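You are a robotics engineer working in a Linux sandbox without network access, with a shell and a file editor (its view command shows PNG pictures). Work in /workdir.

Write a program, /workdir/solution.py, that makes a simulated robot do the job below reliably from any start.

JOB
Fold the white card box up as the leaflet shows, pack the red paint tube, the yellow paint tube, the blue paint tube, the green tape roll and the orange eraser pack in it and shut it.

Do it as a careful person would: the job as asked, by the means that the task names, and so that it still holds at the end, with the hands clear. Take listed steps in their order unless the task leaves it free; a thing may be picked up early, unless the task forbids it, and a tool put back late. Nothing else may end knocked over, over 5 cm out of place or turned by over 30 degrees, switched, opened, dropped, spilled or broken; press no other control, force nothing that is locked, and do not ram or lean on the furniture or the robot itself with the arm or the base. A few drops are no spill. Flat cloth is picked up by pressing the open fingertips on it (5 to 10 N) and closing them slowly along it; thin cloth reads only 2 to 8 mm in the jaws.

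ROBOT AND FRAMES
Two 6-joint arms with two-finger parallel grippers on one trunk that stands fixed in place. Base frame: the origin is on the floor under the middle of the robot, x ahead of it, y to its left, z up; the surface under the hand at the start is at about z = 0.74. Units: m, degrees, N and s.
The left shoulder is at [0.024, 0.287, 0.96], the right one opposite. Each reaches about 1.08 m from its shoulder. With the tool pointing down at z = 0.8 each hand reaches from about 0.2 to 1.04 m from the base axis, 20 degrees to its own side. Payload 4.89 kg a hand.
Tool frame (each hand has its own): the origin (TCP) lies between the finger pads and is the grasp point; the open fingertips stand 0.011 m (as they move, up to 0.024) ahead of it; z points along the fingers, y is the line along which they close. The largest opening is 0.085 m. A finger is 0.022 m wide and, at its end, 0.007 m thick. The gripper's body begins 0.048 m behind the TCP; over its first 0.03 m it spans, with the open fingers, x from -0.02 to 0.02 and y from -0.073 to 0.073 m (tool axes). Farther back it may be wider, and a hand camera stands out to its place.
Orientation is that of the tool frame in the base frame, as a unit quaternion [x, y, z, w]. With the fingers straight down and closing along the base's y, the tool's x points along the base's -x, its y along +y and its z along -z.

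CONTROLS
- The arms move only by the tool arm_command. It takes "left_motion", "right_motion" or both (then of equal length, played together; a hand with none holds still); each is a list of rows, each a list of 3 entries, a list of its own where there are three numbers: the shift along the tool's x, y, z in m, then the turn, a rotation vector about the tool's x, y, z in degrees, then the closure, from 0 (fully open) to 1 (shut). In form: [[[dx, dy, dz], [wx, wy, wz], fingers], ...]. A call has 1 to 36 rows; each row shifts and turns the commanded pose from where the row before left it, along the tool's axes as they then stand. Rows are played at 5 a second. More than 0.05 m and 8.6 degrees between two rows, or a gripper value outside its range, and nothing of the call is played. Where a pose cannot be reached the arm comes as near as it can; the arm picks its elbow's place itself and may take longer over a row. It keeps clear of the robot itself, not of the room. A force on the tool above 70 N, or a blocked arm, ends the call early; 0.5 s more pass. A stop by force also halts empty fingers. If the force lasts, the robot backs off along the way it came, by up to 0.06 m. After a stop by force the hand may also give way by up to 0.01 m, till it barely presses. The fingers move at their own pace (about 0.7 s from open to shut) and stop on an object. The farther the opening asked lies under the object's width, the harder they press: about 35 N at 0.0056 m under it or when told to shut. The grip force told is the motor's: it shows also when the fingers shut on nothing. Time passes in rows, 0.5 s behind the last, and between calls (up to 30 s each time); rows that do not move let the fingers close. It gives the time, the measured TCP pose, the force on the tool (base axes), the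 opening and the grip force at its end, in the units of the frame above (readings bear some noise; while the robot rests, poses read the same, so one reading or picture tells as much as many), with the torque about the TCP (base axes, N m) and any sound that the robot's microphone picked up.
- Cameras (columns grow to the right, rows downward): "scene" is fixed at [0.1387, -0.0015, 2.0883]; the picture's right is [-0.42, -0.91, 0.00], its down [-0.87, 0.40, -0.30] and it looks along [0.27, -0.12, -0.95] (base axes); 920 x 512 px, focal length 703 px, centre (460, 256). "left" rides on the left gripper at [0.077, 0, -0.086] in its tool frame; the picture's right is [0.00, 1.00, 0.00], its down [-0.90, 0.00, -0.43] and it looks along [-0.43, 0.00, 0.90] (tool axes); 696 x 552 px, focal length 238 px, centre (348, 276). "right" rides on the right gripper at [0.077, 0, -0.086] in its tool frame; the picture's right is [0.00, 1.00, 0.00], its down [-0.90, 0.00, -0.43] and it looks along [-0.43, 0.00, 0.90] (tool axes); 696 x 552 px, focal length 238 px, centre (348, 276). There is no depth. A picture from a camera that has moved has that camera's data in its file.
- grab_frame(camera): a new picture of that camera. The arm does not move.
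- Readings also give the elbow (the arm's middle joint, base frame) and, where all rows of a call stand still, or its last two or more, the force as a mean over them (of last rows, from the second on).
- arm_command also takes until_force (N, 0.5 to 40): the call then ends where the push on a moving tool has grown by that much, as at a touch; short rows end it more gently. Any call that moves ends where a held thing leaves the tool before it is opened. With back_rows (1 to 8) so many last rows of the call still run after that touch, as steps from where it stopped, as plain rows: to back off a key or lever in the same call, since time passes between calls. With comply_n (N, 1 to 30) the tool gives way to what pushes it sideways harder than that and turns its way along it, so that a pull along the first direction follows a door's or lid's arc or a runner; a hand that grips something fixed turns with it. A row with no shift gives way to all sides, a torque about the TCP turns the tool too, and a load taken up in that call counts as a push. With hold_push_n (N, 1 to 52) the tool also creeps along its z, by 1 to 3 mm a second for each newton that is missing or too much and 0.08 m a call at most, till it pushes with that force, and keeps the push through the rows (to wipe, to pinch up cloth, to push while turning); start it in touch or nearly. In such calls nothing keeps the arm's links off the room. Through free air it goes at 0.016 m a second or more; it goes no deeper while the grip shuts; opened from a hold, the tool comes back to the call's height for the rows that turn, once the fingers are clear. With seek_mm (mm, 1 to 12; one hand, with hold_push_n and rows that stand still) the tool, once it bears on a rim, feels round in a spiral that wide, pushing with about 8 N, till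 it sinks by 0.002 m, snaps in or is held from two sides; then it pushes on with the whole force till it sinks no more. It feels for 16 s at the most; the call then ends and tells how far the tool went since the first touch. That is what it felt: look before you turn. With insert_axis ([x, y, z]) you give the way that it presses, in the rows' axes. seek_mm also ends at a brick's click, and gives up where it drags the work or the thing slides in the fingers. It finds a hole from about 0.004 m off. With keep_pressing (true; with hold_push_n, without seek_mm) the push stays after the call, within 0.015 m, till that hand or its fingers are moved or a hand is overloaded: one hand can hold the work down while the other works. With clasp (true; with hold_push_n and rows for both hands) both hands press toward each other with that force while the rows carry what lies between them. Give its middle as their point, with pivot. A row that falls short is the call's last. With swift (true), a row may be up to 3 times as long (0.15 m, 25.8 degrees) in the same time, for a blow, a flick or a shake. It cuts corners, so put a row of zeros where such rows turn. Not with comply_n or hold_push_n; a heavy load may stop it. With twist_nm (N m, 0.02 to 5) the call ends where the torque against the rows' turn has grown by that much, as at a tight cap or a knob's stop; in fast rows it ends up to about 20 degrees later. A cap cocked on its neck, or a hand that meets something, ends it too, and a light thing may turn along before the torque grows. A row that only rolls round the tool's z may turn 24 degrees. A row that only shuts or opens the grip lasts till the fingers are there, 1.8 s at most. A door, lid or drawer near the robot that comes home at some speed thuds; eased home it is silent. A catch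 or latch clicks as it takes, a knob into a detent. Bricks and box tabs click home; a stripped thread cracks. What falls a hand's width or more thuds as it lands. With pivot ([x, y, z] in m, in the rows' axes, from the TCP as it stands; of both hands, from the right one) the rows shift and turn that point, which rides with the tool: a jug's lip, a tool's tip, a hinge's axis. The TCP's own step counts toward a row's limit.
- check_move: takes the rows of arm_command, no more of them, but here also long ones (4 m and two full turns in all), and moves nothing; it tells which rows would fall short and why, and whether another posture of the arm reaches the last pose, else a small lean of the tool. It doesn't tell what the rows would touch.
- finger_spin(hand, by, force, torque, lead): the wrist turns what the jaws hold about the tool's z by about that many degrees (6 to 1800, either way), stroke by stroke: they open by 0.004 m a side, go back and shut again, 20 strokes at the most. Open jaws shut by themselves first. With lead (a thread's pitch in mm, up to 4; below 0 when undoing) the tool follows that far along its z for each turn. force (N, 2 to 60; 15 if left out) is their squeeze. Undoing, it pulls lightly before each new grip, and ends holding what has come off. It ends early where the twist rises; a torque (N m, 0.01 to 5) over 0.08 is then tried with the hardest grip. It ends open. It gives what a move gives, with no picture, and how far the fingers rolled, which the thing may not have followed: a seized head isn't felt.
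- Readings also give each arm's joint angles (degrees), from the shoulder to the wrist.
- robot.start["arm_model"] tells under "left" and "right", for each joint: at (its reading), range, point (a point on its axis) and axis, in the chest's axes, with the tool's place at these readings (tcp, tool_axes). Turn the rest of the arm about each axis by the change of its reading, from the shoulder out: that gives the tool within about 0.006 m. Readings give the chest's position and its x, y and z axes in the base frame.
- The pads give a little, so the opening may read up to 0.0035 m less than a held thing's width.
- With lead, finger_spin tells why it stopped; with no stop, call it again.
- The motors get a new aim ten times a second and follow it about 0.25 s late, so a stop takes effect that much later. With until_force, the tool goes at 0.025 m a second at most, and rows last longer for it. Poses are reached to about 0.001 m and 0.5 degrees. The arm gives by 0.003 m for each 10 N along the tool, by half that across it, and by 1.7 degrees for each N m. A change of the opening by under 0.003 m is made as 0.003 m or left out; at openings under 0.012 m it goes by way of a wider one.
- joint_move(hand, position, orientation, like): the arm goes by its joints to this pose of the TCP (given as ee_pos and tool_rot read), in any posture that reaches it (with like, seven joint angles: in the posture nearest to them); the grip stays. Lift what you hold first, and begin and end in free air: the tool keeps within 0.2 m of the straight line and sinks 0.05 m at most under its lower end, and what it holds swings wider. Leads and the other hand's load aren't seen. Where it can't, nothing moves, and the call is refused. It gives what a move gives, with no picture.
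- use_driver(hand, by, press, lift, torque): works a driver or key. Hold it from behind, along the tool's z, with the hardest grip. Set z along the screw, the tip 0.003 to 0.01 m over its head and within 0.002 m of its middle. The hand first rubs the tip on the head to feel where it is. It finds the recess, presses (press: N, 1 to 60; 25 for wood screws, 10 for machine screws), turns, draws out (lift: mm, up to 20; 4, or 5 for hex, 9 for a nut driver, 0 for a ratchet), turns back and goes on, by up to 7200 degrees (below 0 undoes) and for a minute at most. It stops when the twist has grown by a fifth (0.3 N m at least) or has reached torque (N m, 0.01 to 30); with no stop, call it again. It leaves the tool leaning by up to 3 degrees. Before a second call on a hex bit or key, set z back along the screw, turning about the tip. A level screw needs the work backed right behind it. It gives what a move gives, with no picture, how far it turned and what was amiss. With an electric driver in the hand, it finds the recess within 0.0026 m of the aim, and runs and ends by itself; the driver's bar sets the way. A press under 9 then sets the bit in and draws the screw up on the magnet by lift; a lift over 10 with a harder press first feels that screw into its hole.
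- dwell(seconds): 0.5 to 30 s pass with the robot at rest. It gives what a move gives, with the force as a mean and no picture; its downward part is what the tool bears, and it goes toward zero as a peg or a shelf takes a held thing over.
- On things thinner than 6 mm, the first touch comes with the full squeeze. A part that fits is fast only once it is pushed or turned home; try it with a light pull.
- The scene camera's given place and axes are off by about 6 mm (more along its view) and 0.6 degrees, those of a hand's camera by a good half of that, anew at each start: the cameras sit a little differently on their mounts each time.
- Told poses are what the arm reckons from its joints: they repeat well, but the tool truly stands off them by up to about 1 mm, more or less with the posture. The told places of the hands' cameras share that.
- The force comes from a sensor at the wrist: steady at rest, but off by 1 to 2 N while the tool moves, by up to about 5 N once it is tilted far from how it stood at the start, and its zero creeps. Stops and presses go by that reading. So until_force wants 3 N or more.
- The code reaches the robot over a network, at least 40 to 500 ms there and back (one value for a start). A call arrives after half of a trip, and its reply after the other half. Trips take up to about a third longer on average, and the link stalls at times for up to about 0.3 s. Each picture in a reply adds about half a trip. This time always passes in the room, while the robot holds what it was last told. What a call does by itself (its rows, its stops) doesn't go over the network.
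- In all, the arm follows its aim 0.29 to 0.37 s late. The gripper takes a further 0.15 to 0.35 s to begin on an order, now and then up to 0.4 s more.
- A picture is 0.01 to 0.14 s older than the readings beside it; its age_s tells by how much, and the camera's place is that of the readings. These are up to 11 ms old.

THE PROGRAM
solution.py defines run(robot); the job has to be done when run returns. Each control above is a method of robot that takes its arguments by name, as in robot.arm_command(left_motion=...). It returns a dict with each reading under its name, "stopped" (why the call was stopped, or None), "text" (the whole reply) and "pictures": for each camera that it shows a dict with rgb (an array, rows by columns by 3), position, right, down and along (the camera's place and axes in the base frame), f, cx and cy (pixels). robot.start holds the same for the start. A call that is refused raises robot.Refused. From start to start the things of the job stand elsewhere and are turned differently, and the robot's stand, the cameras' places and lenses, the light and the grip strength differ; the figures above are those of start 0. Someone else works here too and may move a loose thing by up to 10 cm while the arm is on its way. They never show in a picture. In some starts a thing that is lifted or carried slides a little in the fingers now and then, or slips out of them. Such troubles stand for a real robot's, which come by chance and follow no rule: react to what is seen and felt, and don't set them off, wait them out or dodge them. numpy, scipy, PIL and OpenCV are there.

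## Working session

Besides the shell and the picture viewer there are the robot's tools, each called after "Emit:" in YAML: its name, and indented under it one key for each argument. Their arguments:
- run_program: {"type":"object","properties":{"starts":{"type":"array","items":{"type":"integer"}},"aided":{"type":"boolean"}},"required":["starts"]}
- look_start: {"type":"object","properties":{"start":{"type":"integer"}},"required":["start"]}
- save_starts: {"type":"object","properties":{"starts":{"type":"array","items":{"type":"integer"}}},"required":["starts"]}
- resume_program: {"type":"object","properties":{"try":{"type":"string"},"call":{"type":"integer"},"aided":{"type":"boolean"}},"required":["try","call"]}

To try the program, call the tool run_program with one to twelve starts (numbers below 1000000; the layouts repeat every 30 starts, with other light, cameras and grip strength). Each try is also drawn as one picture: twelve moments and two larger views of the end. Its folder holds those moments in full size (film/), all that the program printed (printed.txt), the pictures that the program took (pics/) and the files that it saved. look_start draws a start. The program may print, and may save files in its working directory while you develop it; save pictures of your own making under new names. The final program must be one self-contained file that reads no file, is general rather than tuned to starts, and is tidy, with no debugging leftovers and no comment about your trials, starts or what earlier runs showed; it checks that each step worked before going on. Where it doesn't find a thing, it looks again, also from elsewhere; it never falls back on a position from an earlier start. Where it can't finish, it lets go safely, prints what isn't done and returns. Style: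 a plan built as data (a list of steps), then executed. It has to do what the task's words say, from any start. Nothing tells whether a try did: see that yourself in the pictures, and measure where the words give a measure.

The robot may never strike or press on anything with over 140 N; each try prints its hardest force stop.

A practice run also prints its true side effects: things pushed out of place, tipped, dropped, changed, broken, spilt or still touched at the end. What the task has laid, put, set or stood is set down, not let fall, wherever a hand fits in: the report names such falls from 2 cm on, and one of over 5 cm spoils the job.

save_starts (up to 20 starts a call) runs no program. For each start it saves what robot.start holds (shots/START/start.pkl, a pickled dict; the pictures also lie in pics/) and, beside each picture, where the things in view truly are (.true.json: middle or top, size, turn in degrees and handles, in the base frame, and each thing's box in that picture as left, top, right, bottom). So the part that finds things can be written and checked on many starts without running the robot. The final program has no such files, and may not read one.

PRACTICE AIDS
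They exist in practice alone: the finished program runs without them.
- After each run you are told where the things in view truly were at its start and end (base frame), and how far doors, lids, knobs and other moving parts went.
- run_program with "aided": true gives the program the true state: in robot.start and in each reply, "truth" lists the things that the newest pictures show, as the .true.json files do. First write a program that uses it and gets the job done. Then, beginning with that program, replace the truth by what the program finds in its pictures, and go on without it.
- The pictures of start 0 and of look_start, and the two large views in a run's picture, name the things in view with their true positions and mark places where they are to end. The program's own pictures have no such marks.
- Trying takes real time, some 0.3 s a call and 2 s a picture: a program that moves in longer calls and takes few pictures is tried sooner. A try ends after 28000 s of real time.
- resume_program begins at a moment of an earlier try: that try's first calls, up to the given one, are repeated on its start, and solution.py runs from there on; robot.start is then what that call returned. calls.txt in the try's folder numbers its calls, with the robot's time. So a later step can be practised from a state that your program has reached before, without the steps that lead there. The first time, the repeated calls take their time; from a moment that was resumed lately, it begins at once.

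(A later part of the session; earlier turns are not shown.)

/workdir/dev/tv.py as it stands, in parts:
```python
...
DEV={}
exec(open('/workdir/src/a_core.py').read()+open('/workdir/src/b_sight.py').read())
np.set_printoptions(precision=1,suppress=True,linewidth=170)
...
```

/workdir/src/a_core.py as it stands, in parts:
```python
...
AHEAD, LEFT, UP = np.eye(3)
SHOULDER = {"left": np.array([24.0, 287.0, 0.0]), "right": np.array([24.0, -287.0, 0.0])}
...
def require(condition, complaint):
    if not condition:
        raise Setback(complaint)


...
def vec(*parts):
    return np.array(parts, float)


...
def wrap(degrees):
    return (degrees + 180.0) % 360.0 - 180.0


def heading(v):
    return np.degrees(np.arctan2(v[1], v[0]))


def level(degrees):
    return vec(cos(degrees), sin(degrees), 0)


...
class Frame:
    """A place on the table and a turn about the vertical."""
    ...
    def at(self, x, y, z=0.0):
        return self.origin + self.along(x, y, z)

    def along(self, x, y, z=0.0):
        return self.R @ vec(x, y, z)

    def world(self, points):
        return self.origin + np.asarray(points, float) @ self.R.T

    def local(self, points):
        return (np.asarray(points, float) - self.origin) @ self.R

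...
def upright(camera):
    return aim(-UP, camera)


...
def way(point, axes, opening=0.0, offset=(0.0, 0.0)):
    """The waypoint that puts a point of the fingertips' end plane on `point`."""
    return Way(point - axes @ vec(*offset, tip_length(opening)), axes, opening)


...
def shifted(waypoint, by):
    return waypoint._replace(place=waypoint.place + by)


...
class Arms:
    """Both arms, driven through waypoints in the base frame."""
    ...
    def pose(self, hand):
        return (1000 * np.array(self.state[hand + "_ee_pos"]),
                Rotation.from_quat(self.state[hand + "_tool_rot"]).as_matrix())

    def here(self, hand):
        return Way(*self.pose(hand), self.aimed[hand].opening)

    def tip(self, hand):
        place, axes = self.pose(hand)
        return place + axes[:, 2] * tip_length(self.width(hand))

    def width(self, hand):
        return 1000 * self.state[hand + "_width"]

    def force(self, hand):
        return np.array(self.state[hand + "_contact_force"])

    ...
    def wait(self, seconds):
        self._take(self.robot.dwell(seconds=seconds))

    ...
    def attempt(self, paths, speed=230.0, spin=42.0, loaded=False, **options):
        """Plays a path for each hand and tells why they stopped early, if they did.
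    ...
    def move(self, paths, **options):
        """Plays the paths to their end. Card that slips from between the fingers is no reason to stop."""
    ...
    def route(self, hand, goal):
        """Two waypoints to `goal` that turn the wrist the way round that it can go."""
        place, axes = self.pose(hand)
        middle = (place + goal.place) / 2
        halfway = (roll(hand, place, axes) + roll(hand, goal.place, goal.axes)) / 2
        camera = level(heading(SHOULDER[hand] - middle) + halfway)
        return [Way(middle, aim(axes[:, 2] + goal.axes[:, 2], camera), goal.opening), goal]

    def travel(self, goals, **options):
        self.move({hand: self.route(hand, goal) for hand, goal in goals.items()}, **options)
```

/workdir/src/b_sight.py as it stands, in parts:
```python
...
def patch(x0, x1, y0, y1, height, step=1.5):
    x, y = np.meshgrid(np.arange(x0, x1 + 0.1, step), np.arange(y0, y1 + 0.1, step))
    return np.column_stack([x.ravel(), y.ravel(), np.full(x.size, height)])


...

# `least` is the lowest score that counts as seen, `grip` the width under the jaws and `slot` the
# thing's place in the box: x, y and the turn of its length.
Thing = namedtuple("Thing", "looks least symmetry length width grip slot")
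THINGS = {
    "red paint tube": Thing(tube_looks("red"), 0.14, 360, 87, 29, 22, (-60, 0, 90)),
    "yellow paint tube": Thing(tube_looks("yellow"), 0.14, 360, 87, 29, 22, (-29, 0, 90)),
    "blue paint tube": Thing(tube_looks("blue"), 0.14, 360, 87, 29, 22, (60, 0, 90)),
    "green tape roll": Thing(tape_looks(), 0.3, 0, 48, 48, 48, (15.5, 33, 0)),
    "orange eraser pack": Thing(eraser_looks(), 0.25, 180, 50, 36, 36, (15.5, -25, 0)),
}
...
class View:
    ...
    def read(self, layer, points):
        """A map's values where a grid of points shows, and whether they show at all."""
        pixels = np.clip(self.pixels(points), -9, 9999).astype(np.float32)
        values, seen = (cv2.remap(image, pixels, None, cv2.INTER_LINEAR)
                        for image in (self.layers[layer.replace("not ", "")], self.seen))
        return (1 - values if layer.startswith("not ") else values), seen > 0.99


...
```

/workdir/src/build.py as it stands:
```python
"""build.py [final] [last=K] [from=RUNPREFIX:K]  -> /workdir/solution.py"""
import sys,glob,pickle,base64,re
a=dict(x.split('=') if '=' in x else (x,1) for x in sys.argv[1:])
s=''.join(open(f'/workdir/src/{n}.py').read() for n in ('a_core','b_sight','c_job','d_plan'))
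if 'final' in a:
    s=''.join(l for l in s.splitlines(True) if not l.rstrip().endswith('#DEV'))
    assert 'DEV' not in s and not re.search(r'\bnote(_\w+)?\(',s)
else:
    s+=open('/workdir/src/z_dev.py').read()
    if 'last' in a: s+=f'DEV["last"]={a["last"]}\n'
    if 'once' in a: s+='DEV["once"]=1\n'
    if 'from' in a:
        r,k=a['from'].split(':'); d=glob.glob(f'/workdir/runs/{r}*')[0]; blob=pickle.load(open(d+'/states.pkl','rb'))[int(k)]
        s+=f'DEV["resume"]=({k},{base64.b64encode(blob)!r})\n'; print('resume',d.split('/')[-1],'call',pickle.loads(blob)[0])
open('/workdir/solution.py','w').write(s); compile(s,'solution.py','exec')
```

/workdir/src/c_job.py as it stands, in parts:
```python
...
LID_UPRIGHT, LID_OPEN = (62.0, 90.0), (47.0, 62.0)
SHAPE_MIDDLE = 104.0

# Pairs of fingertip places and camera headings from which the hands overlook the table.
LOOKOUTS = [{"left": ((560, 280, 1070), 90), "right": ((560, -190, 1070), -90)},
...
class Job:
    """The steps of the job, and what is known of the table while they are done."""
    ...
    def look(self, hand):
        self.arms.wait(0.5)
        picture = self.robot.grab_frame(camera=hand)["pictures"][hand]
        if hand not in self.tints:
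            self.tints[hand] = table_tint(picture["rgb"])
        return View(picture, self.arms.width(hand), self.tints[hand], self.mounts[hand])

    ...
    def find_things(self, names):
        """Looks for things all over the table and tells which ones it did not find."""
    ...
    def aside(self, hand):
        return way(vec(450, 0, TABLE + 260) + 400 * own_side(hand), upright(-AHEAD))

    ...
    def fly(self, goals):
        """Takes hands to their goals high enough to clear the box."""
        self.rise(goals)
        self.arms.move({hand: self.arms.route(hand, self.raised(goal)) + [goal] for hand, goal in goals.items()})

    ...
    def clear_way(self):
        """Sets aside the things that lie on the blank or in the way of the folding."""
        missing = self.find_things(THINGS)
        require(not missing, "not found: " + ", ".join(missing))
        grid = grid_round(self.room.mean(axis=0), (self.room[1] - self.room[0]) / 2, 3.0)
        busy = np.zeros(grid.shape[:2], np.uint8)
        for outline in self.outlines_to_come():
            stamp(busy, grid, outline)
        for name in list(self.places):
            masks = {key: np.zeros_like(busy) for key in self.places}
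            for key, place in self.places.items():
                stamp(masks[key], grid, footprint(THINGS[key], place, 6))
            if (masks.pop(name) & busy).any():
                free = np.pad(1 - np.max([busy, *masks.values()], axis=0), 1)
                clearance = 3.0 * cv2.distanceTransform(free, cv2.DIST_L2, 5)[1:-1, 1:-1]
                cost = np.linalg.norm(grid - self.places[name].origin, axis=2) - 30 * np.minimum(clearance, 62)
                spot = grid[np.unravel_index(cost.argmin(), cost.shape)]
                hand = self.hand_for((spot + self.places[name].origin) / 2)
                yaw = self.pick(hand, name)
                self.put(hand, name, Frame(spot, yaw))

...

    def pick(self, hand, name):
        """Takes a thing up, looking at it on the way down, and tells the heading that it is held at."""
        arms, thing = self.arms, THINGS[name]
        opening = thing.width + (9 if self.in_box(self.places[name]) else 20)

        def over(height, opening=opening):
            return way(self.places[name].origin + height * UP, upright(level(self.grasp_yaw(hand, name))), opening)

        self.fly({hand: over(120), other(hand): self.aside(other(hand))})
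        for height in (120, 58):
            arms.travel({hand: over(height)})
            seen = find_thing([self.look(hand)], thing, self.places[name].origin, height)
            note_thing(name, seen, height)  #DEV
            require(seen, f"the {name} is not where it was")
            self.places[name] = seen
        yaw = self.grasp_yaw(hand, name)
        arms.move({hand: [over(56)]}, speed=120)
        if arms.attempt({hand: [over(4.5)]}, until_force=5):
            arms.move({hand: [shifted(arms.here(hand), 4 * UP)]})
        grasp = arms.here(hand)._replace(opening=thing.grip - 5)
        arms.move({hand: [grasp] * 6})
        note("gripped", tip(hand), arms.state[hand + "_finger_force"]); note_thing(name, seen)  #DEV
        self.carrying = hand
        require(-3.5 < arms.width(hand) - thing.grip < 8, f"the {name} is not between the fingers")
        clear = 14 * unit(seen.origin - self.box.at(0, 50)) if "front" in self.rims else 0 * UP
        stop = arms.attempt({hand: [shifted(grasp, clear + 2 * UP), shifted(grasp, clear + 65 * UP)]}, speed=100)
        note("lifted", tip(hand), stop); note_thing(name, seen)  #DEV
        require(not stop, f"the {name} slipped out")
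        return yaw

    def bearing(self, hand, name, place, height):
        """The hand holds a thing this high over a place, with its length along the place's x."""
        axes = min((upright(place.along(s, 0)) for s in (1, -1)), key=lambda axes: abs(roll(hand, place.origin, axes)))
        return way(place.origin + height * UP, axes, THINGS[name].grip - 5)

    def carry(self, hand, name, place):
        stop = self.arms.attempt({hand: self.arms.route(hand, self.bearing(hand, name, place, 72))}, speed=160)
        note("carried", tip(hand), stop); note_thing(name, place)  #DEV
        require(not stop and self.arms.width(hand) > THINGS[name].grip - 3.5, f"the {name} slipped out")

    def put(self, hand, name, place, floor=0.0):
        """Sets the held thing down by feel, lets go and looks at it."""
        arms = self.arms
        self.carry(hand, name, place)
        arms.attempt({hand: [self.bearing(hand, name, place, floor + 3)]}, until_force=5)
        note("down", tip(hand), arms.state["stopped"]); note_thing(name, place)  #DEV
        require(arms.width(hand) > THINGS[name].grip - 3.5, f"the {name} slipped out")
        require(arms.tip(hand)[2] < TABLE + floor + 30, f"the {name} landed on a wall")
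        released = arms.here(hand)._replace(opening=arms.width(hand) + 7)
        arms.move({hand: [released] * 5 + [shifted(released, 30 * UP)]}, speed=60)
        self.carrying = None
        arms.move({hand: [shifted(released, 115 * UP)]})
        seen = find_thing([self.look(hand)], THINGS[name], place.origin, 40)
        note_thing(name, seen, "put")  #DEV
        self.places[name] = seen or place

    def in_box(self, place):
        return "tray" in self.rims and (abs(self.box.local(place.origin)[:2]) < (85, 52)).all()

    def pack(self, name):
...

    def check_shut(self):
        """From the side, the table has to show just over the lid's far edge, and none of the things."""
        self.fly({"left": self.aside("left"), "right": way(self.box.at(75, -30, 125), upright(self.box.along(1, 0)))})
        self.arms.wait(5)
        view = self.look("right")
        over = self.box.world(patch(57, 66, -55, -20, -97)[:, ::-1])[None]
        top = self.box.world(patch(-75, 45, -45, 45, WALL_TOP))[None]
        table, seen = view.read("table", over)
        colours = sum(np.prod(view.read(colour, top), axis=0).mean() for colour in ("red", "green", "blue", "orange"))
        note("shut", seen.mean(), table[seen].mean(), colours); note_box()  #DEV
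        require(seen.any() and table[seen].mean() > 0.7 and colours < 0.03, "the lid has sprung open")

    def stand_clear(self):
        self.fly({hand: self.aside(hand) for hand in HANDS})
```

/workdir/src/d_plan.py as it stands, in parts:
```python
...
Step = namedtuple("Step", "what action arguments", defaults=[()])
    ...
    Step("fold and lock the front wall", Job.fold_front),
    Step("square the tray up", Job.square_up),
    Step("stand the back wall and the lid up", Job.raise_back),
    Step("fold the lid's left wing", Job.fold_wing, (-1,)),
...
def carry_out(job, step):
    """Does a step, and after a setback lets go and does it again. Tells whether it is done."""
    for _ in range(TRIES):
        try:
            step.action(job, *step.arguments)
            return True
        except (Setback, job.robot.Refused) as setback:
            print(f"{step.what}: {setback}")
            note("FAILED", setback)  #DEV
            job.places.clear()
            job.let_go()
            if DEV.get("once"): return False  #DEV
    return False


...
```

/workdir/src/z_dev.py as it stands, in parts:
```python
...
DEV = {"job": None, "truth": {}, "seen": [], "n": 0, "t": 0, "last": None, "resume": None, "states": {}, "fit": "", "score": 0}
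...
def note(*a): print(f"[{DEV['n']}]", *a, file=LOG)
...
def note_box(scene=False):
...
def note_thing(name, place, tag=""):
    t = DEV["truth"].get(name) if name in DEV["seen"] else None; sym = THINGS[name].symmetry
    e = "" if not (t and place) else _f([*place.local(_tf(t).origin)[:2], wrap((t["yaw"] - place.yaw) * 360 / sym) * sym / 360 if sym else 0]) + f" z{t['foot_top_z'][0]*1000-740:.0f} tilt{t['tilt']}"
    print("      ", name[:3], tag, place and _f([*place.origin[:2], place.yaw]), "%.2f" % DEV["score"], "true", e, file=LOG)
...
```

```bash
cd /workdir; python3 - <<'E'
from PIL import Image
d='runs/057_start8/pics/'
ims=[Image.open(d+f).convert('RGB').crop((198,130,498,400)).resize((600,540),Image.LANCZOS) for f in ('396_left.png','399_left.png','407_left.png','413_left.png')]
W=Image.new('RGB',(1200,1080))
for k,i in enumerate(ims): W.paste(i,((k%2)*600,(k//2)*540))
W.save('pics/m.png')
E
```

```text
(no output)
```

View /workdir/pics/m.png

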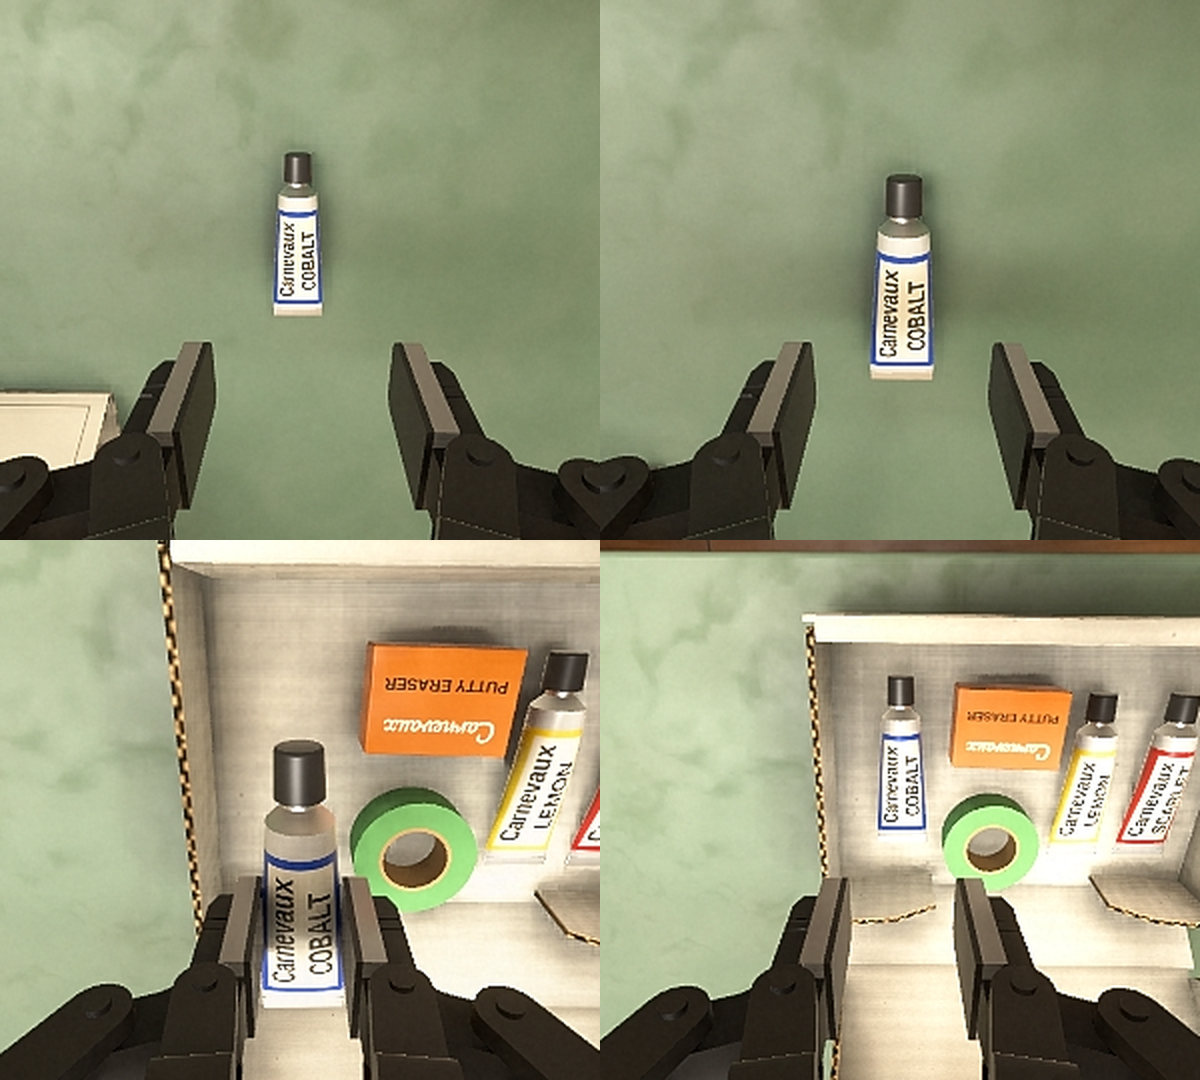

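```bash
cd /workdir
cat > dev/x_grip.py <<'E'

def run(robot):
    arms = Arms(robot)
    T = {t["name"]: t for t in robot.start["truth"]}
    for name, ask, slow in (("red paint tube", 0, 0), ("yellow paint tube", 17, 0), ("blue paint tube", 20.5, 0), ("orange eraser pack", 0, 0), ("green tape roll", 0, 0)):
        if name not in T: continue
        t = T[name]; p = vec(t["centre"][0] * 1000, t["centre"][1] * 1000, 740)
        hand = "left" if p[1] > 0 else "right"
        home = heading(SHOULDER[hand] - p)
        yaw = min((t["yaw"], t["yaw"] + 180), key=lambda y: abs(wrap(y - home)))
        w = 49 if "tube" in name else 66
        over = lambda h, o=w: way(p + h * UP, upright(level(yaw)), o)
        arms.travel({hand: over(120)}); arms.move({hand: [over(30)]}); arms.move({hand: [over(4.5)]}, speed=50)
        g = arms.here(hand)._replace(opening=ask)
        arms.move({hand: [g] * 6}); a = arms.width(hand), arms.state[hand + "_finger_force"]
        arms.wait(3)
        print(name[:3], ask, "w%.1f f%.1f" % a, "w%.1f f%.1f" % (arms.width(hand), arms.state[hand + "_finger_force"]))
        arms.move({hand: [g._replace(opening=w)] * 5 + [over(120)]})
E
cat src/a_core.py dev/x_grip.py > solution.py
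```

```text
(no output)
```

Emit:
run_program:
  starts: [8,3]
  aided: true

```text
start 8: the program ran to its end; ended at 66 s after 30 calls; force stops 0; side effects: kit yellow broken; picture: runs/058_start8/film.png
truly, at the start (base frame, m): white card box middle [0.532, -0.016, 0.741], turned -93.0 degrees; red paint tube middle [0.536, 0.268, 0.75], turned 150.0 degrees; white card box inside top [0.533, -0.016, 0.743], turned -93.0 degrees; yellow paint tube middle [0.399, 0.303, 0.75], turned -117.0 degrees; blue paint tube middle [0.766, 0.25, 0.75], turned 175.0 degrees; green tape roll middle [0.626, -0.249, 0.749], turned -163.0 degrees; orange eraser pack middle [0.704, -0.205, 0.749], turned 163.0 degrees; brass post bar middle [0.642, 0.412, 0.778], turned -90.0 degrees; leather washer middle [0.585, 0.412, 0.758], turned 90.0 degrees; white card box right lid wing middle [0.707, -0.134, 0.741], turned to 0.0 degrees (shut 90.0, open 0.0); white card box right back ear middle [0.617, -0.14, 0.741], turned to 0.0 degrees (shut 90.0, open 0.0); leather washer middle [0.535, 0.412, 0.758], turned 90.0 degrees; fittings board middle [0.545, 0.412, 0.749], turned -90.0 degrees; white card box left back ear middle [0.629, 0.098, 0.741], turned to 0.0 degrees (shut 90.0, open 0.0); brass thumb nut middle [0.485, 0.412, 0.754], turned 90.0 degrees; white card box left side middle [0.538, 0.103, 0.741], turned to 0.0 degrees (shut 90.0, open 0.0)
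truly, at the end (base frame, m): white card box middle [0.532, -0.016, 0.741], turned -93.0 degrees; red paint tube middle [0.588, 0.207, 0.75], turned 153.0 degrees; white card box inside top [0.533, -0.016, 0.743], turned -93.0 degrees; yellow paint tube middle [0.399, 0.303, 0.75], turned -117.0 degrees; blue paint tube middle [0.766, 0.25, 0.75], turned 175.0 degrees; green tape roll middle [0.626, -0.249, 0.749], turned -163.0 degrees; orange eraser pack middle [0.704, -0.205, 0.749], turned 163.0 degrees; white card box right back ear middle [0.617, -0.14, 0.741], turned to 0.0 degrees (shut 90.0, open 0.0); white card box right lid wing middle [0.707, -0.134, 0.741], turned to 0.0 degrees (shut 90.0, open 0.0); white card box right side middle [0.526, -0.135, 0.741], turned to 0.0 degrees (shut 90.0, open 0.0); white card box left lid wing middle [0.718, 0.083, 0.741], turned to 0.0 degrees (shut 90.0, open 0.0); brass post bar middle [0.642, 0.412, 0.778], turned -90.0 degrees; white card box left back ear middle [0.629, 0.098, 0.741], turned to 0.0 degrees (shut 90.0, open 0.0); white card box back wall middle [0.623, -0.021, 0.741], turned to -0.0 degrees (shut 90.0, open 0.0); white card box right front ear middle [0.432, -0.131, 0.741], turned to -0.0 degrees (shut 90.0, open 0.0); leather washer middle [0.585, 0.412, 0.758], turned 90.0 degrees
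truly, parts that move: white card box right lid wing turns from 90 (shut) to 0 (open) degrees: 0 at the start, 0 to 0 on the way, 0 at the end; white card box right back ear turns from 90 (shut) to 0 (open) degrees: 0 at the start, 0 to 0 on the way, 0 at the end; white card box left back ear turns from 90 (shut) to 0 (open) degrees: 0 at the start, 0 to 0 on the way, 0 at the end; white card box left side turns from 90 (shut) to 0 (open) degrees: 0 at the start, 0 to 0 on the way, 0 at the end; white card box left front ear turns from 90 (shut) to 0 (open) degrees: -0 at the start, -0 to -0 on the way, -0 at the end; white card box left lid wing turns from 90 (shut) to 0 (open) degrees: 0 at the start, 0 to 0 on the way, 0 at the end; white card box lid flap turns from 90 (shut) to 0 (open) degrees: 0 at the start, 0 to 0 on the way, 0 at the end; white card box lid turns from 90 (shut) to 0 (open) degrees: -0 at the start, -0 to -0 on the way, -0 at the end
red 0 w0.0 f28.1 w0.0 f28.4
yel 17 w22.0 f17.9 w22.0 f17.7
blu 20.5 w24.8 f14.0 w24.8 f14.1
ora 0 w35.3 f39.6 w35.3 f39.1
gre 0 w47.9 f39.4 w47.9 f39.9

start 3: the program ran to its end; ended at 82 s after 30 calls; force stops 0; side effects: kit red broken; kit yellow broken; picture: runs/058_start3/film.png
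truly, at the start (base frame, m): white card box middle [0.594, -0.084, 0.741], turned -95.0 degrees; red paint tube middle [0.642, 0.116, 0.75], turned 151.0 degrees; white card box inside top [0.596, -0.084, 0.743], turned -95.0 degrees; yellow paint tube middle [0.518, 0.128, 0.75], turned -84.0 degrees; blue paint tube middle [0.434, 0.157, 0.75], turned 59.0 degrees; green tape roll middle [0.641, -0.282, 0.749], turned -50.0 degrees; orange eraser pack middle [0.754, -0.283, 0.749], turned -90.0 degrees; brass post bar middle [0.692, 0.312, 0.778], turned -90.0 degrees; leather washer middle [0.635, 0.312, 0.758], turned 90.0 degrees; leather washer middle [0.585, 0.312, 0.758], turned 90.0 degrees; fittings board middle [0.595, 0.312, 0.749], turned -90.0 degrees; brass thumb nut middle [0.535, 0.312, 0.754], turned 90.0 degrees; red journal section middle [0.649, 0.455, 0.756], turned -90.0 degrees; brass thumb nut middle [0.485, 0.312, 0.754], turned 90.0 degrees; pink journal section middle [0.737, 0.455, 0.756], turned -90.0 degrees; drying rest middle [0.605, 0.455, 0.747], turned -90.0 degrees
truly, at the end (base frame, m): white card box middle [0.594, -0.084, 0.741], turned -95.0 degrees; red paint tube middle [0.642, 0.116, 0.75], turned 151.0 degrees; white card box inside top [0.596, -0.084, 0.743], turned -95.0 degrees; yellow paint tube middle [0.518, 0.128, 0.75], turned -83.0 degrees; blue paint tube middle [0.435, 0.157, 0.75], turned 60.0 degrees; green tape roll middle [0.642, -0.282, 0.749], turned -50.0 degrees; orange eraser pack middle [0.754, -0.283, 0.749], turned -90.0 degrees; white card box right back ear middle [0.675, -0.211, 0.741], turned to 0.0 degrees (shut 90.0, open 0.0); white card box right side middle [0.584, -0.203, 0.741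], turned to 0.0 degrees (shut 90.0, open 0.0); white card box left front ear middle [0.511, 0.043, 0.741], turned to -0.0 degrees (shut 90.0, open 0.0); white card box right lid wing middle [0.765, -0.209, 0.741], turned to 0.0 degrees (shut 90.0, open 0.0); brass thumb nut middle [0.485, 0.312, 0.754], turned 90.0 degrees; white card box right front ear middle [0.49, -0.194, 0.741], turned to -0.0 degrees (shut 90.0, open 0.0); brass thumb nut middle [0.535, 0.312, 0.754], turned 90.0 degrees; white card box back wall middle [0.686, -0.092, 0.741], turned to -0.0 degrees (shut 90.0, open 0.0); leather washer middle [0.585, 0.312, 0.758], turned 90.0 degrees
truly, parts that move: white card box left side turns from 90 (shut) to 0 (open) degrees: 0 at the start, 0 to 0 on the way, 0 at the end; white card box left back ear turns from 90 (shut) to 0 (open) degrees: 0 at the start, 0 to 0 on the way, 0 at the end; white card box left front ear turns from 90 (shut) to 0 (open) degrees: -0 at the start, -0 to -0 on the way, -0 at the end; white card box left lid wing turns from 90 (shut) to 0 (open) degrees: 0 at the start, 0 to 0 on the way, 0 at the end; white card box back wall turns from 90 (shut) to 0 (open) degrees: -0 at the start, -0 to -0 on the way, -0 at the end; white card box front wall turns from 90 (shut) to 0 (open) degrees: -0 at the start, -0 to -0 on the way, -0 at the end; white card box wall top turns from 90 (shut) to 0 (open) degrees: -0 at the start, -0 to -0 on the way, -0 at the end; white card box inner wall turns from 90 (shut) to 0 (open) degrees: 0 at the start, 0 to 0 on the way, 0 at the end
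red 0 w14.7 f38.7 w12.3 f39.1
yel 17 w21.3 f17.4 w21.3 f17.2
blu 20.5 w24.0 f11.7 w24.0 f11.8
ora 0 w32.7 f38.7 w32.7 f38.4
gre 0 w48.0 f38.8 w48.0 f38.0
```

```bash
cd /workdir
cat > dev/x_grip.py <<'E'

def run(robot):
    arms = Arms(robot)
    T = {t["name"]: t for t in robot.start["truth"]}
    for name, ask in (("red paint tube", 22), ("yellow paint tube", 23), ("blue paint tube", 24), ("red paint tube", 22.5), ("yellow paint tube", 22), ("blue paint tube", 21.5)):
        hand = "left"
        w = 49
        for k in range(2):
            t = T[name]; p = vec(t["centre"][0] * 1000, t["centre"][1] * 1000, 740)
            home = heading(SHOULDER[hand] - p)
            yaw = min((t["yaw"], t["yaw"] + 180), key=lambda y: abs(wrap(y - home)))
            over = lambda h, o=w: way(p + h * UP, upright(level(yaw)), o)
            arms.travel({hand: over(120 - 60 * k)})
            T.update({t["name"]: t for t in arms.state["truth"]})
        arms.move({hand: [over(30)]}); arms.move({hand: [over(4.5)]}, speed=50)
        g = arms.here(hand)._replace(opening=ask)
        arms.move({hand: [g] * 6}); a = arms.width(hand), arms.state[hand + "_finger_force"]
        s = arms.attempt({hand: [shifted(g, 65 * UP), shifted(g, vec(0, -100, 65)), shifted(g, 65 * UP)]}, speed=160)
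        t = {t["name"]: t for t in arms.state["truth"]}.get(name, t)
        print(name[:3], ask, "w%.1f f%.1f" % a, "w%.1f f%.1f" % (arms.width(hand), arms.state[hand + "_finger_force"]), s and s[:40], t["foot_top_z"], t["tilt"])
        arms.attempt({hand: [shifted(g, 10 * UP), g]}, speed=80)
        arms.move({hand: [g._replace(opening=w)] * 5 + [over(120)]})
        T.update({t["name"]: t for t in arms.state["truth"]})
E
cat src/a_core.py dev/x_grip.py > solution.py
```

```text
(no output)
```

Emit:
run_program:
  starts: [3,6]
  aided: true

```text
start 3: the program ran to its end; ended at 110 s after 48 calls; force stops 0; side effects: kit blue on the floor; kit blue was dropped, not set down; picture: runs/059_start3/film.png
truly, at the start (base frame, m): white card box middle [0.594, -0.084, 0.741], turned -95.0 degrees; red paint tube middle [0.642, 0.116, 0.75], turned 151.0 degrees; white card box inside top [0.596, -0.084, 0.743], turned -95.0 degrees; yellow paint tube middle [0.518, 0.128, 0.75], turned -84.0 degrees; blue paint tube middle [0.434, 0.157, 0.75], turned 59.0 degrees; green tape roll middle [0.641, -0.282, 0.749], turned -50.0 degrees; orange eraser pack middle [0.754, -0.283, 0.749], turned -90.0 degrees; brass post bar middle [0.692, 0.312, 0.778], turned -90.0 degrees; leather washer middle [0.635, 0.312, 0.758], turned 90.0 degrees; leather washer middle [0.585, 0.312, 0.758], turned 90.0 degrees; fittings board middle [0.595, 0.312, 0.749], turned -90.0 degrees; brass thumb nut middle [0.535, 0.312, 0.754], turned 90.0 degrees; red journal section middle [0.649, 0.455, 0.756], turned -90.0 degrees; brass thumb nut middle [0.485, 0.312, 0.754], turned 90.0 degrees; pink journal section middle [0.737, 0.455, 0.756], turned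 -90.0 degrees; drying rest middle [0.605, 0.455, 0.747], turned -90.0 degrees
truly, at the end (base frame, m): white card box middle [0.594, -0.084, 0.741], turned -95.0 degrees; red paint tube middle [0.641, 0.116, 0.75], turned 150.0 degrees; white card box inside top [0.596, -0.084, 0.743], turned -95.0 degrees; yellow paint tube middle [0.518, 0.128, 0.75], turned -83.0 degrees; blue paint tube middle [0.338, -0.129, 0.005], turned 155.0 degrees; green tape roll middle [0.641, -0.282, 0.749], turned -50.0 degrees; orange eraser pack middle [0.754, -0.283, 0.749], turned -90.0 degrees; white card box inner wall middle [0.452, -0.071, 0.741], turned to 0.0 degrees (shut 90.0, open 0.0); white card box wall top middle [0.477, -0.074, 0.741], turned to -0.0 degrees (shut 90.0, open 0.0); white card box right front ear middle [0.49, -0.194, 0.741], turned to -0.0 degrees (shut 90.0, open 0.0); white card box front wall middle [0.503, -0.076, 0.741], turned to -0.0 degrees (shut 90.0, open 0.0); white card box left front ear middle [0.511, 0.043, 0.741], turned to -0.0 degrees (shut 90.0, open 0.0); white card box right side middle [0.584, -0.203, 0.741], turned to 0.0 degrees (shut 90.0, open 0.0); white card box right back ear middle [0.675, -0.211, 0.741], turned to 0.0 degrees (shut 90.0, open 0.0); white card box left side middle [0.605, 0.035, 0.741], turned to 0.0 degrees (shut 90.0, open 0.0); white card box right lid wing middle [0.765, -0.209, 0.741], turned to 0.0 degrees (shut 90.0, open 0.0)
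truly, parts that move: white card box left side turns from 90 (shut) to 0 (open) degrees: 0 at the start, 0 to 0 on the way, 0 at the end; white card box left back ear turns from 90 (shut) to 0 (open) degrees: 0 at the start, 0 to 0 on the way, 0 at the end; white card box left front ear turns from 90 (shut) to 0 (open) degrees: -0 at the start, -0 to -0 on the way, -0 at the end; white card box left lid wing turns from 90 (shut) to 0 (open) degrees: 0 at the start, 0 to 0 on the way, 0 at the end; white card box back wall turns from 90 (shut) to 0 (open) degrees: -0 at the start, -0 to -0 on the way, -0 at the end; white card box front wall turns from 90 (shut) to 0 (open) degrees: -0 at the start, -0 to -0 on the way, -0 at the end; white card box wall top turns from 90 (shut) to 0 (open) degrees: -0 at the start, -0 to -0 on the way, -0 at the end; white card box inner wall turns from 90 (shut) to 0 (open) degrees: 0 at the start, 0 to 0 on the way, 0 at the end
red 22 w25.2 f8.4 w25.2 f8.7 None [0.805, 0.824] 0
yel 23 w25.2 f4.6 w25.2 f4.5 None [0.805, 0.825] 0
blu 24 w25.2 f2.2 w24.0 f0.0 None [-0.009, 0.029] 126
red 22.5 w25.2 f7.2 w25.2 f7.8 None [0.804, 0.824] 0
yel 22 w25.2 f7.3 w25.2 f7.4 None [0.805, 0.825] 0
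blu 21.5 w21.9 f0.1 w21.9 f0.2 None [-0.015, 0.024] 167

start 6: the program ran to its end; ended at 97 s after 49 calls; force stops 0; side effects: kit blue broken; picture: runs/059_start6/film.png
truly, at the start (base frame, m): white card box middle [0.495, 0.14, 0.741], turned -104.0 degrees; red paint tube middle [0.381, 0.356, 0.75], turned -67.0 degrees; white card box inside top [0.497, 0.14, 0.743], turned -104.0 degrees; yellow paint tube middle [0.682, 0.32, 0.75], turned -71.0 degrees; blue paint tube middle [0.601, 0.427, 0.75], turned 3.0 degrees; green tape roll middle [0.359, -0.057, 0.749], turned 152.0 degrees; orange eraser pack middle [0.449, -0.129, 0.749], turned -76.0 degrees; leather washer middle [0.485, 0.512, 0.758], turned 90.0 degrees; brass thumb nut middle [0.435, 0.512, 0.754], turned 90.0 degrees; leather washer middle [0.535, 0.512, 0.758], turned 90.0 degrees; fittings board middle [0.495, 0.512, 0.749], turned -90.0 degrees; brass thumb nut middle [0.385, 0.512, 0.754], turned 90.0 degrees; brass post bar middle [0.592, 0.512, 0.778], turned -90.0 degrees; purple journal section middle [0.461, 0.655, 0.756], turned -90.0 degrees; red journal section middle [0.549, 0.655, 0.756], turned -90.0 degrees; drying rest middle [0.505, 0.655, 0.747], turned -90.0 degrees
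truly, at the end (base frame, m): white card box middle [0.495, 0.14, 0.741], turned -104.0 degrees; red paint tube middle [0.382, 0.356, 0.75], turned -68.0 degrees; white card box inside top [0.497, 0.14, 0.743], turned -104.0 degrees; yellow paint tube middle [0.684, 0.32, 0.75], turned -73.0 degrees; blue paint tube middle [0.577, 0.374, 0.75], turned -4.0 degrees; green tape roll middle [0.359, -0.057, 0.749], turned 152.0 degrees; orange eraser pack middle [0.449, -0.129, 0.749], turned -76.0 degrees; brass post bar middle [0.592, 0.512, 0.778], turned -90.0 degrees; leather washer middle [0.535, 0.512, 0.758], turned 90.0 degrees; leather washer middle [0.485, 0.512, 0.758], turned 90.0 degrees; fittings board middle [0.495, 0.512, 0.749], turned -90.0 degrees; brass thumb nut middle [0.435, 0.512, 0.754], turned 90.0 degrees; white card box left side middle [0.523, 0.256, 0.741], turned to 0.0 degrees (shut 90.0, open 0.0); white card box left back ear middle [0.612, 0.235, 0.741], turned to 0.0 degrees (shut 90.0, open 0.0); pink journal section middle [0.637, 0.655, 0.756], turned -90.0 degrees; red journal section middle [0.549, 0.655, 0.756], turned -90.0 degrees
truly, parts that move: white card box left front ear turns from 90 (shut) to 0 (open) degrees: -0 at the start, -0 to -0 on the way, -0 at the end; white card box left side turns from 90 (shut) to 0 (open) degrees: 0 at the start, 0 to 0 on the way, 0 at the end; white card box inner wall turns from 90 (shut) to 0 (open) degrees: 0 at the start, 0 to 0 on the way, 0 at the end; white card box wall top turns from 90 (shut) to 0 (open) degrees: -0 at the start, -0 to -0 on the way, -0 at the end; white card box front wall turns from 90 (shut) to 0 (open) degrees: -0 at the start, -0 to -0 on the way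, -0 at the end; white card box left back ear turns from 90 (shut) to 0 (open) degrees: 0 at the start, 0 to 0 on the way, 0 at the end; white card box left lid wing turns from 90 (shut) to 0 (open) degrees: 0 at the start, 0 to 0 on the way, 0 at the end; white card box lid turns from 90 (shut) to 0 (open) degrees: -0 at the start, -0 to -0 on the way, -0 at the end
red 22 w25.1 f8.4 w25.1 f8.2 None [0.805, 0.825] 1
yel 23 w25.1 f3.6 w25.1 f2.9 None [0.805, 0.825] 1
blu 24 w23.5 f0.1 w23.5 f0.2 None [0.74, 0.759] 0
red 22.5 w25.1 f5.8 w25.1 f5.9 None [0.805, 0.824] 0
yel 22 w24.8 f8.1 w24.8 f8.0 None [0.804, 0.824] 0
blu 21.5 w21.6 f0.1 w21.6 f0.2 None [0.74, 0.759] 0
```

```bash
cd /workdir
python3 - <<'E'
import re
p='src/b_sight.py'; s=open(p).read()
s=s.replace('''# `least` is the lowest score that counts as seen, `grip` the width under the jaws and `slot` the
# thing's place in the box: x, y and the turn of its length.''','''# `least` is the lowest score that counts as seen, `grip` the opening that holds the thing without
# denting it and `slot` its place in the box: x, y and the turn of its length.''')
s=s.replace('87, 29, 22, (-60, 0, 90)','87, 29, 21.7, (-61, 0, 90)').replace('87, 29, 22, (-29, 0, 90)','87, 29, 21.7, (-28, 0, 90)').replace('87, 29, 22, (60, 0, 90)','87, 29, 21.7, (61, 0, 90)')
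s=s.replace('48, 48, 48, (15.5, 33, 0)','48, 48, 43, (16.5, 33, 0)').replace('50, 36, 36, (15.5, -25, 0)','50, 36, 31, (16.5, -25, 0)')
open(p,'w').write(s)
p='src/a_core.py'; s=open(p).read()
s=s.replace('''    def force(self, hand):
''','''    def grips(self, hand):
        return self.state[hand + "_finger_force"] > 1.5

    def force(self, hand):
''')
open(p,'w').write(s)
p='src/c_job.py'; s=open(p).read()
def rep(a,b):
    global s
    assert s.count(a)==1,a
    s=s.replace(a,b)
rep('SHAPE_MIDDLE = 104.0\n','SHAPE_MIDDLE = 104.0\nOVER_THINGS, OVER_WALLS = 36.0, 72.0\n')
rep('''        arms.move({hand: [over(56)]}, speed=120)
        if arms.attempt({hand: [over(4.5)]}, until_force=5):
            arms.move({hand: [shifted(arms.here(hand), 4 * UP)]})
        grasp = arms.here(hand)._replace(opening=thing.grip - 5)
''','''        arms.move({hand: [over(56)]}, speed=120)
        if self.lower(hand, over(4.5)):
            arms.move({hand: [shifted(arms.here(hand), 4 * UP)]})
        grasp = arms.here(hand)._replace(opening=thing.grip)
''')
rep('''        require(-3.5 < arms.width(hand) - thing.grip < 8, f"the {name} is not between the fingers")
''','''        require(arms.grips(hand) and arms.width(hand) < thing.grip + 12, f"the {name} is not between the fingers")
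''')
rep('shifted(grasp, clear + 65 * UP)]','shifted(grasp, clear + OVER_THINGS * UP)]')
rep('''        require(not stop, f"the {name} slipped out")
        return yaw
''','''        require(not stop and arms.grips(hand), f"the {name} slipped out")
        return yaw
''')
rep('''    def pick(self, hand, name):
''','''    def lower(self, hand, goal):
        """Goes down to `goal`, at last so slowly that a touch dents nothing. Tells whether it was stopped."""
        return self.arms.attempt({hand: [shifted(goal, height * UP) for height in range(20, -1, -2)]}, until_force=4.5)

    def pick(self, hand, name):
''')
rep('axes, THINGS[name].grip - 5)','axes, THINGS[name].grip)')
rep('''        stop = self.arms.attempt({hand: self.arms.route(hand, self.bearing(hand, name, place, 72))}, speed=160)
        note("carried", tip(hand), stop); note_thing(name, place)  #DEV
        require(not stop and self.arms.width(hand) > THINGS[name].grip - 3.5, f"the {name} slipped out")
''','''        """Takes the held thing over a place, no higher than it has to be."""
        arms = self.arms
        crosses = any(self.in_box(Frame(point, 0), 75) for point in np.linspace(arms.tip(hand), place.origin, 30))
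        goal = self.bearing(hand, name, place, OVER_WALLS if crosses else OVER_THINGS)
        lack = goal.place[2] - arms.pose(hand)[0][2]
        if lack > 5:
            require(not arms.attempt({hand: [shifted(arms.here(hand), lack * UP)]}, speed=100), f"the {name} slipped out")
        stop = arms.attempt({hand: arms.route(hand, goal)}, speed=160)
        note("carried", tip(hand), stop); note_thing(name, place)  #DEV
        require(not stop and arms.grips(hand), f"the {name} slipped out")
''')
rep('''        arms.attempt({hand: [self.bearing(hand, name, place, floor + 3)]}, until_force=5)
''','''        self.lower(hand, self.bearing(hand, name, place, floor + 2))
''')
rep('''        require(arms.width(hand) > THINGS[name].grip - 3.5, f"the {name} slipped out")
        require(arms.tip''','''        require(arms.grips(hand), f"the {name} slipped out")
        require(arms.tip''')
rep('''    def in_box(self, place):
        return "tray" in self.rims and (abs(self.box.local(place.origin)[:2]) < (85, 52)).all()
''','''    def in_box(self, place, margin=0.0):
        return "tray" in self.rims and (abs(self.box.local(place.origin)[:2]) - margin < (85, 52)).all()
''')
a=s.index('    def check_shut'); b=s.index('    def stand_clear')
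s=s[:a]+'''    def check_shut(self):
        """Seen at a slant, the table has to show just over the lid's far side and over its hinge."""
        self.fly({"left": self.aside("left"), "right": way(self.box.at(55, 37, 125), upright(self.box.along(0, -1)))})
        self.arms.wait(5)
        view = self.look("right")
        for band in (patch(58, 66, -55, -20, -95)[:, ::-1], patch(-85, -35, 58, 66, 72)[:, (0, 2, 1)]):
            table, seen = view.read("table", self.box.world(band)[None])
            note("shut", seen.mean(), (table * seen).mean()); note_box()  #DEV
            require((table * seen).mean() > 0.6, "the lid has sprung open")

'''+s[b:]
rep('''        missing = self.find_things(THINGS)
        require(not missing, "not found: " + ", ".join(missing))
''','''        self.places.clear()
        self.find_things(THINGS)
''')
open(p,'w').write(s)
p='src/d_plan.py'; s=open(p).read()
rep('''    Step("square the tray up", Job.square_up),
''','''    Step("clear the way for the lid", Job.clear_way),
    Step("square the tray up", Job.square_up),
''')
rep('except (Setback, job.robot.Refused) as','except (Setback, job.robot.Refused, ValueError) as')
open(p,'w').write(s)
E
cat dev/lg.sh; python3 src/build.py
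```

```text
#!/bin/bash
# lg.sh RUN [from-step [to-step]]
f=$(ls /workdir/runs/$1*/log.txt | head -1)
awk -v a=${2:-0} -v b=${3:-99} '/^== /{k=$2} k>=a&&k<=b' $f | cut -c1-170 | if [ "${2:-0}" -ge 12 ]; then sed 's/[lr][bf]e=[89]. \?//g; s/[lr]s=9. \?//g; s/fw=.. //; s/iw=9. //; s/ wt=8.//'; else cat; fi
```

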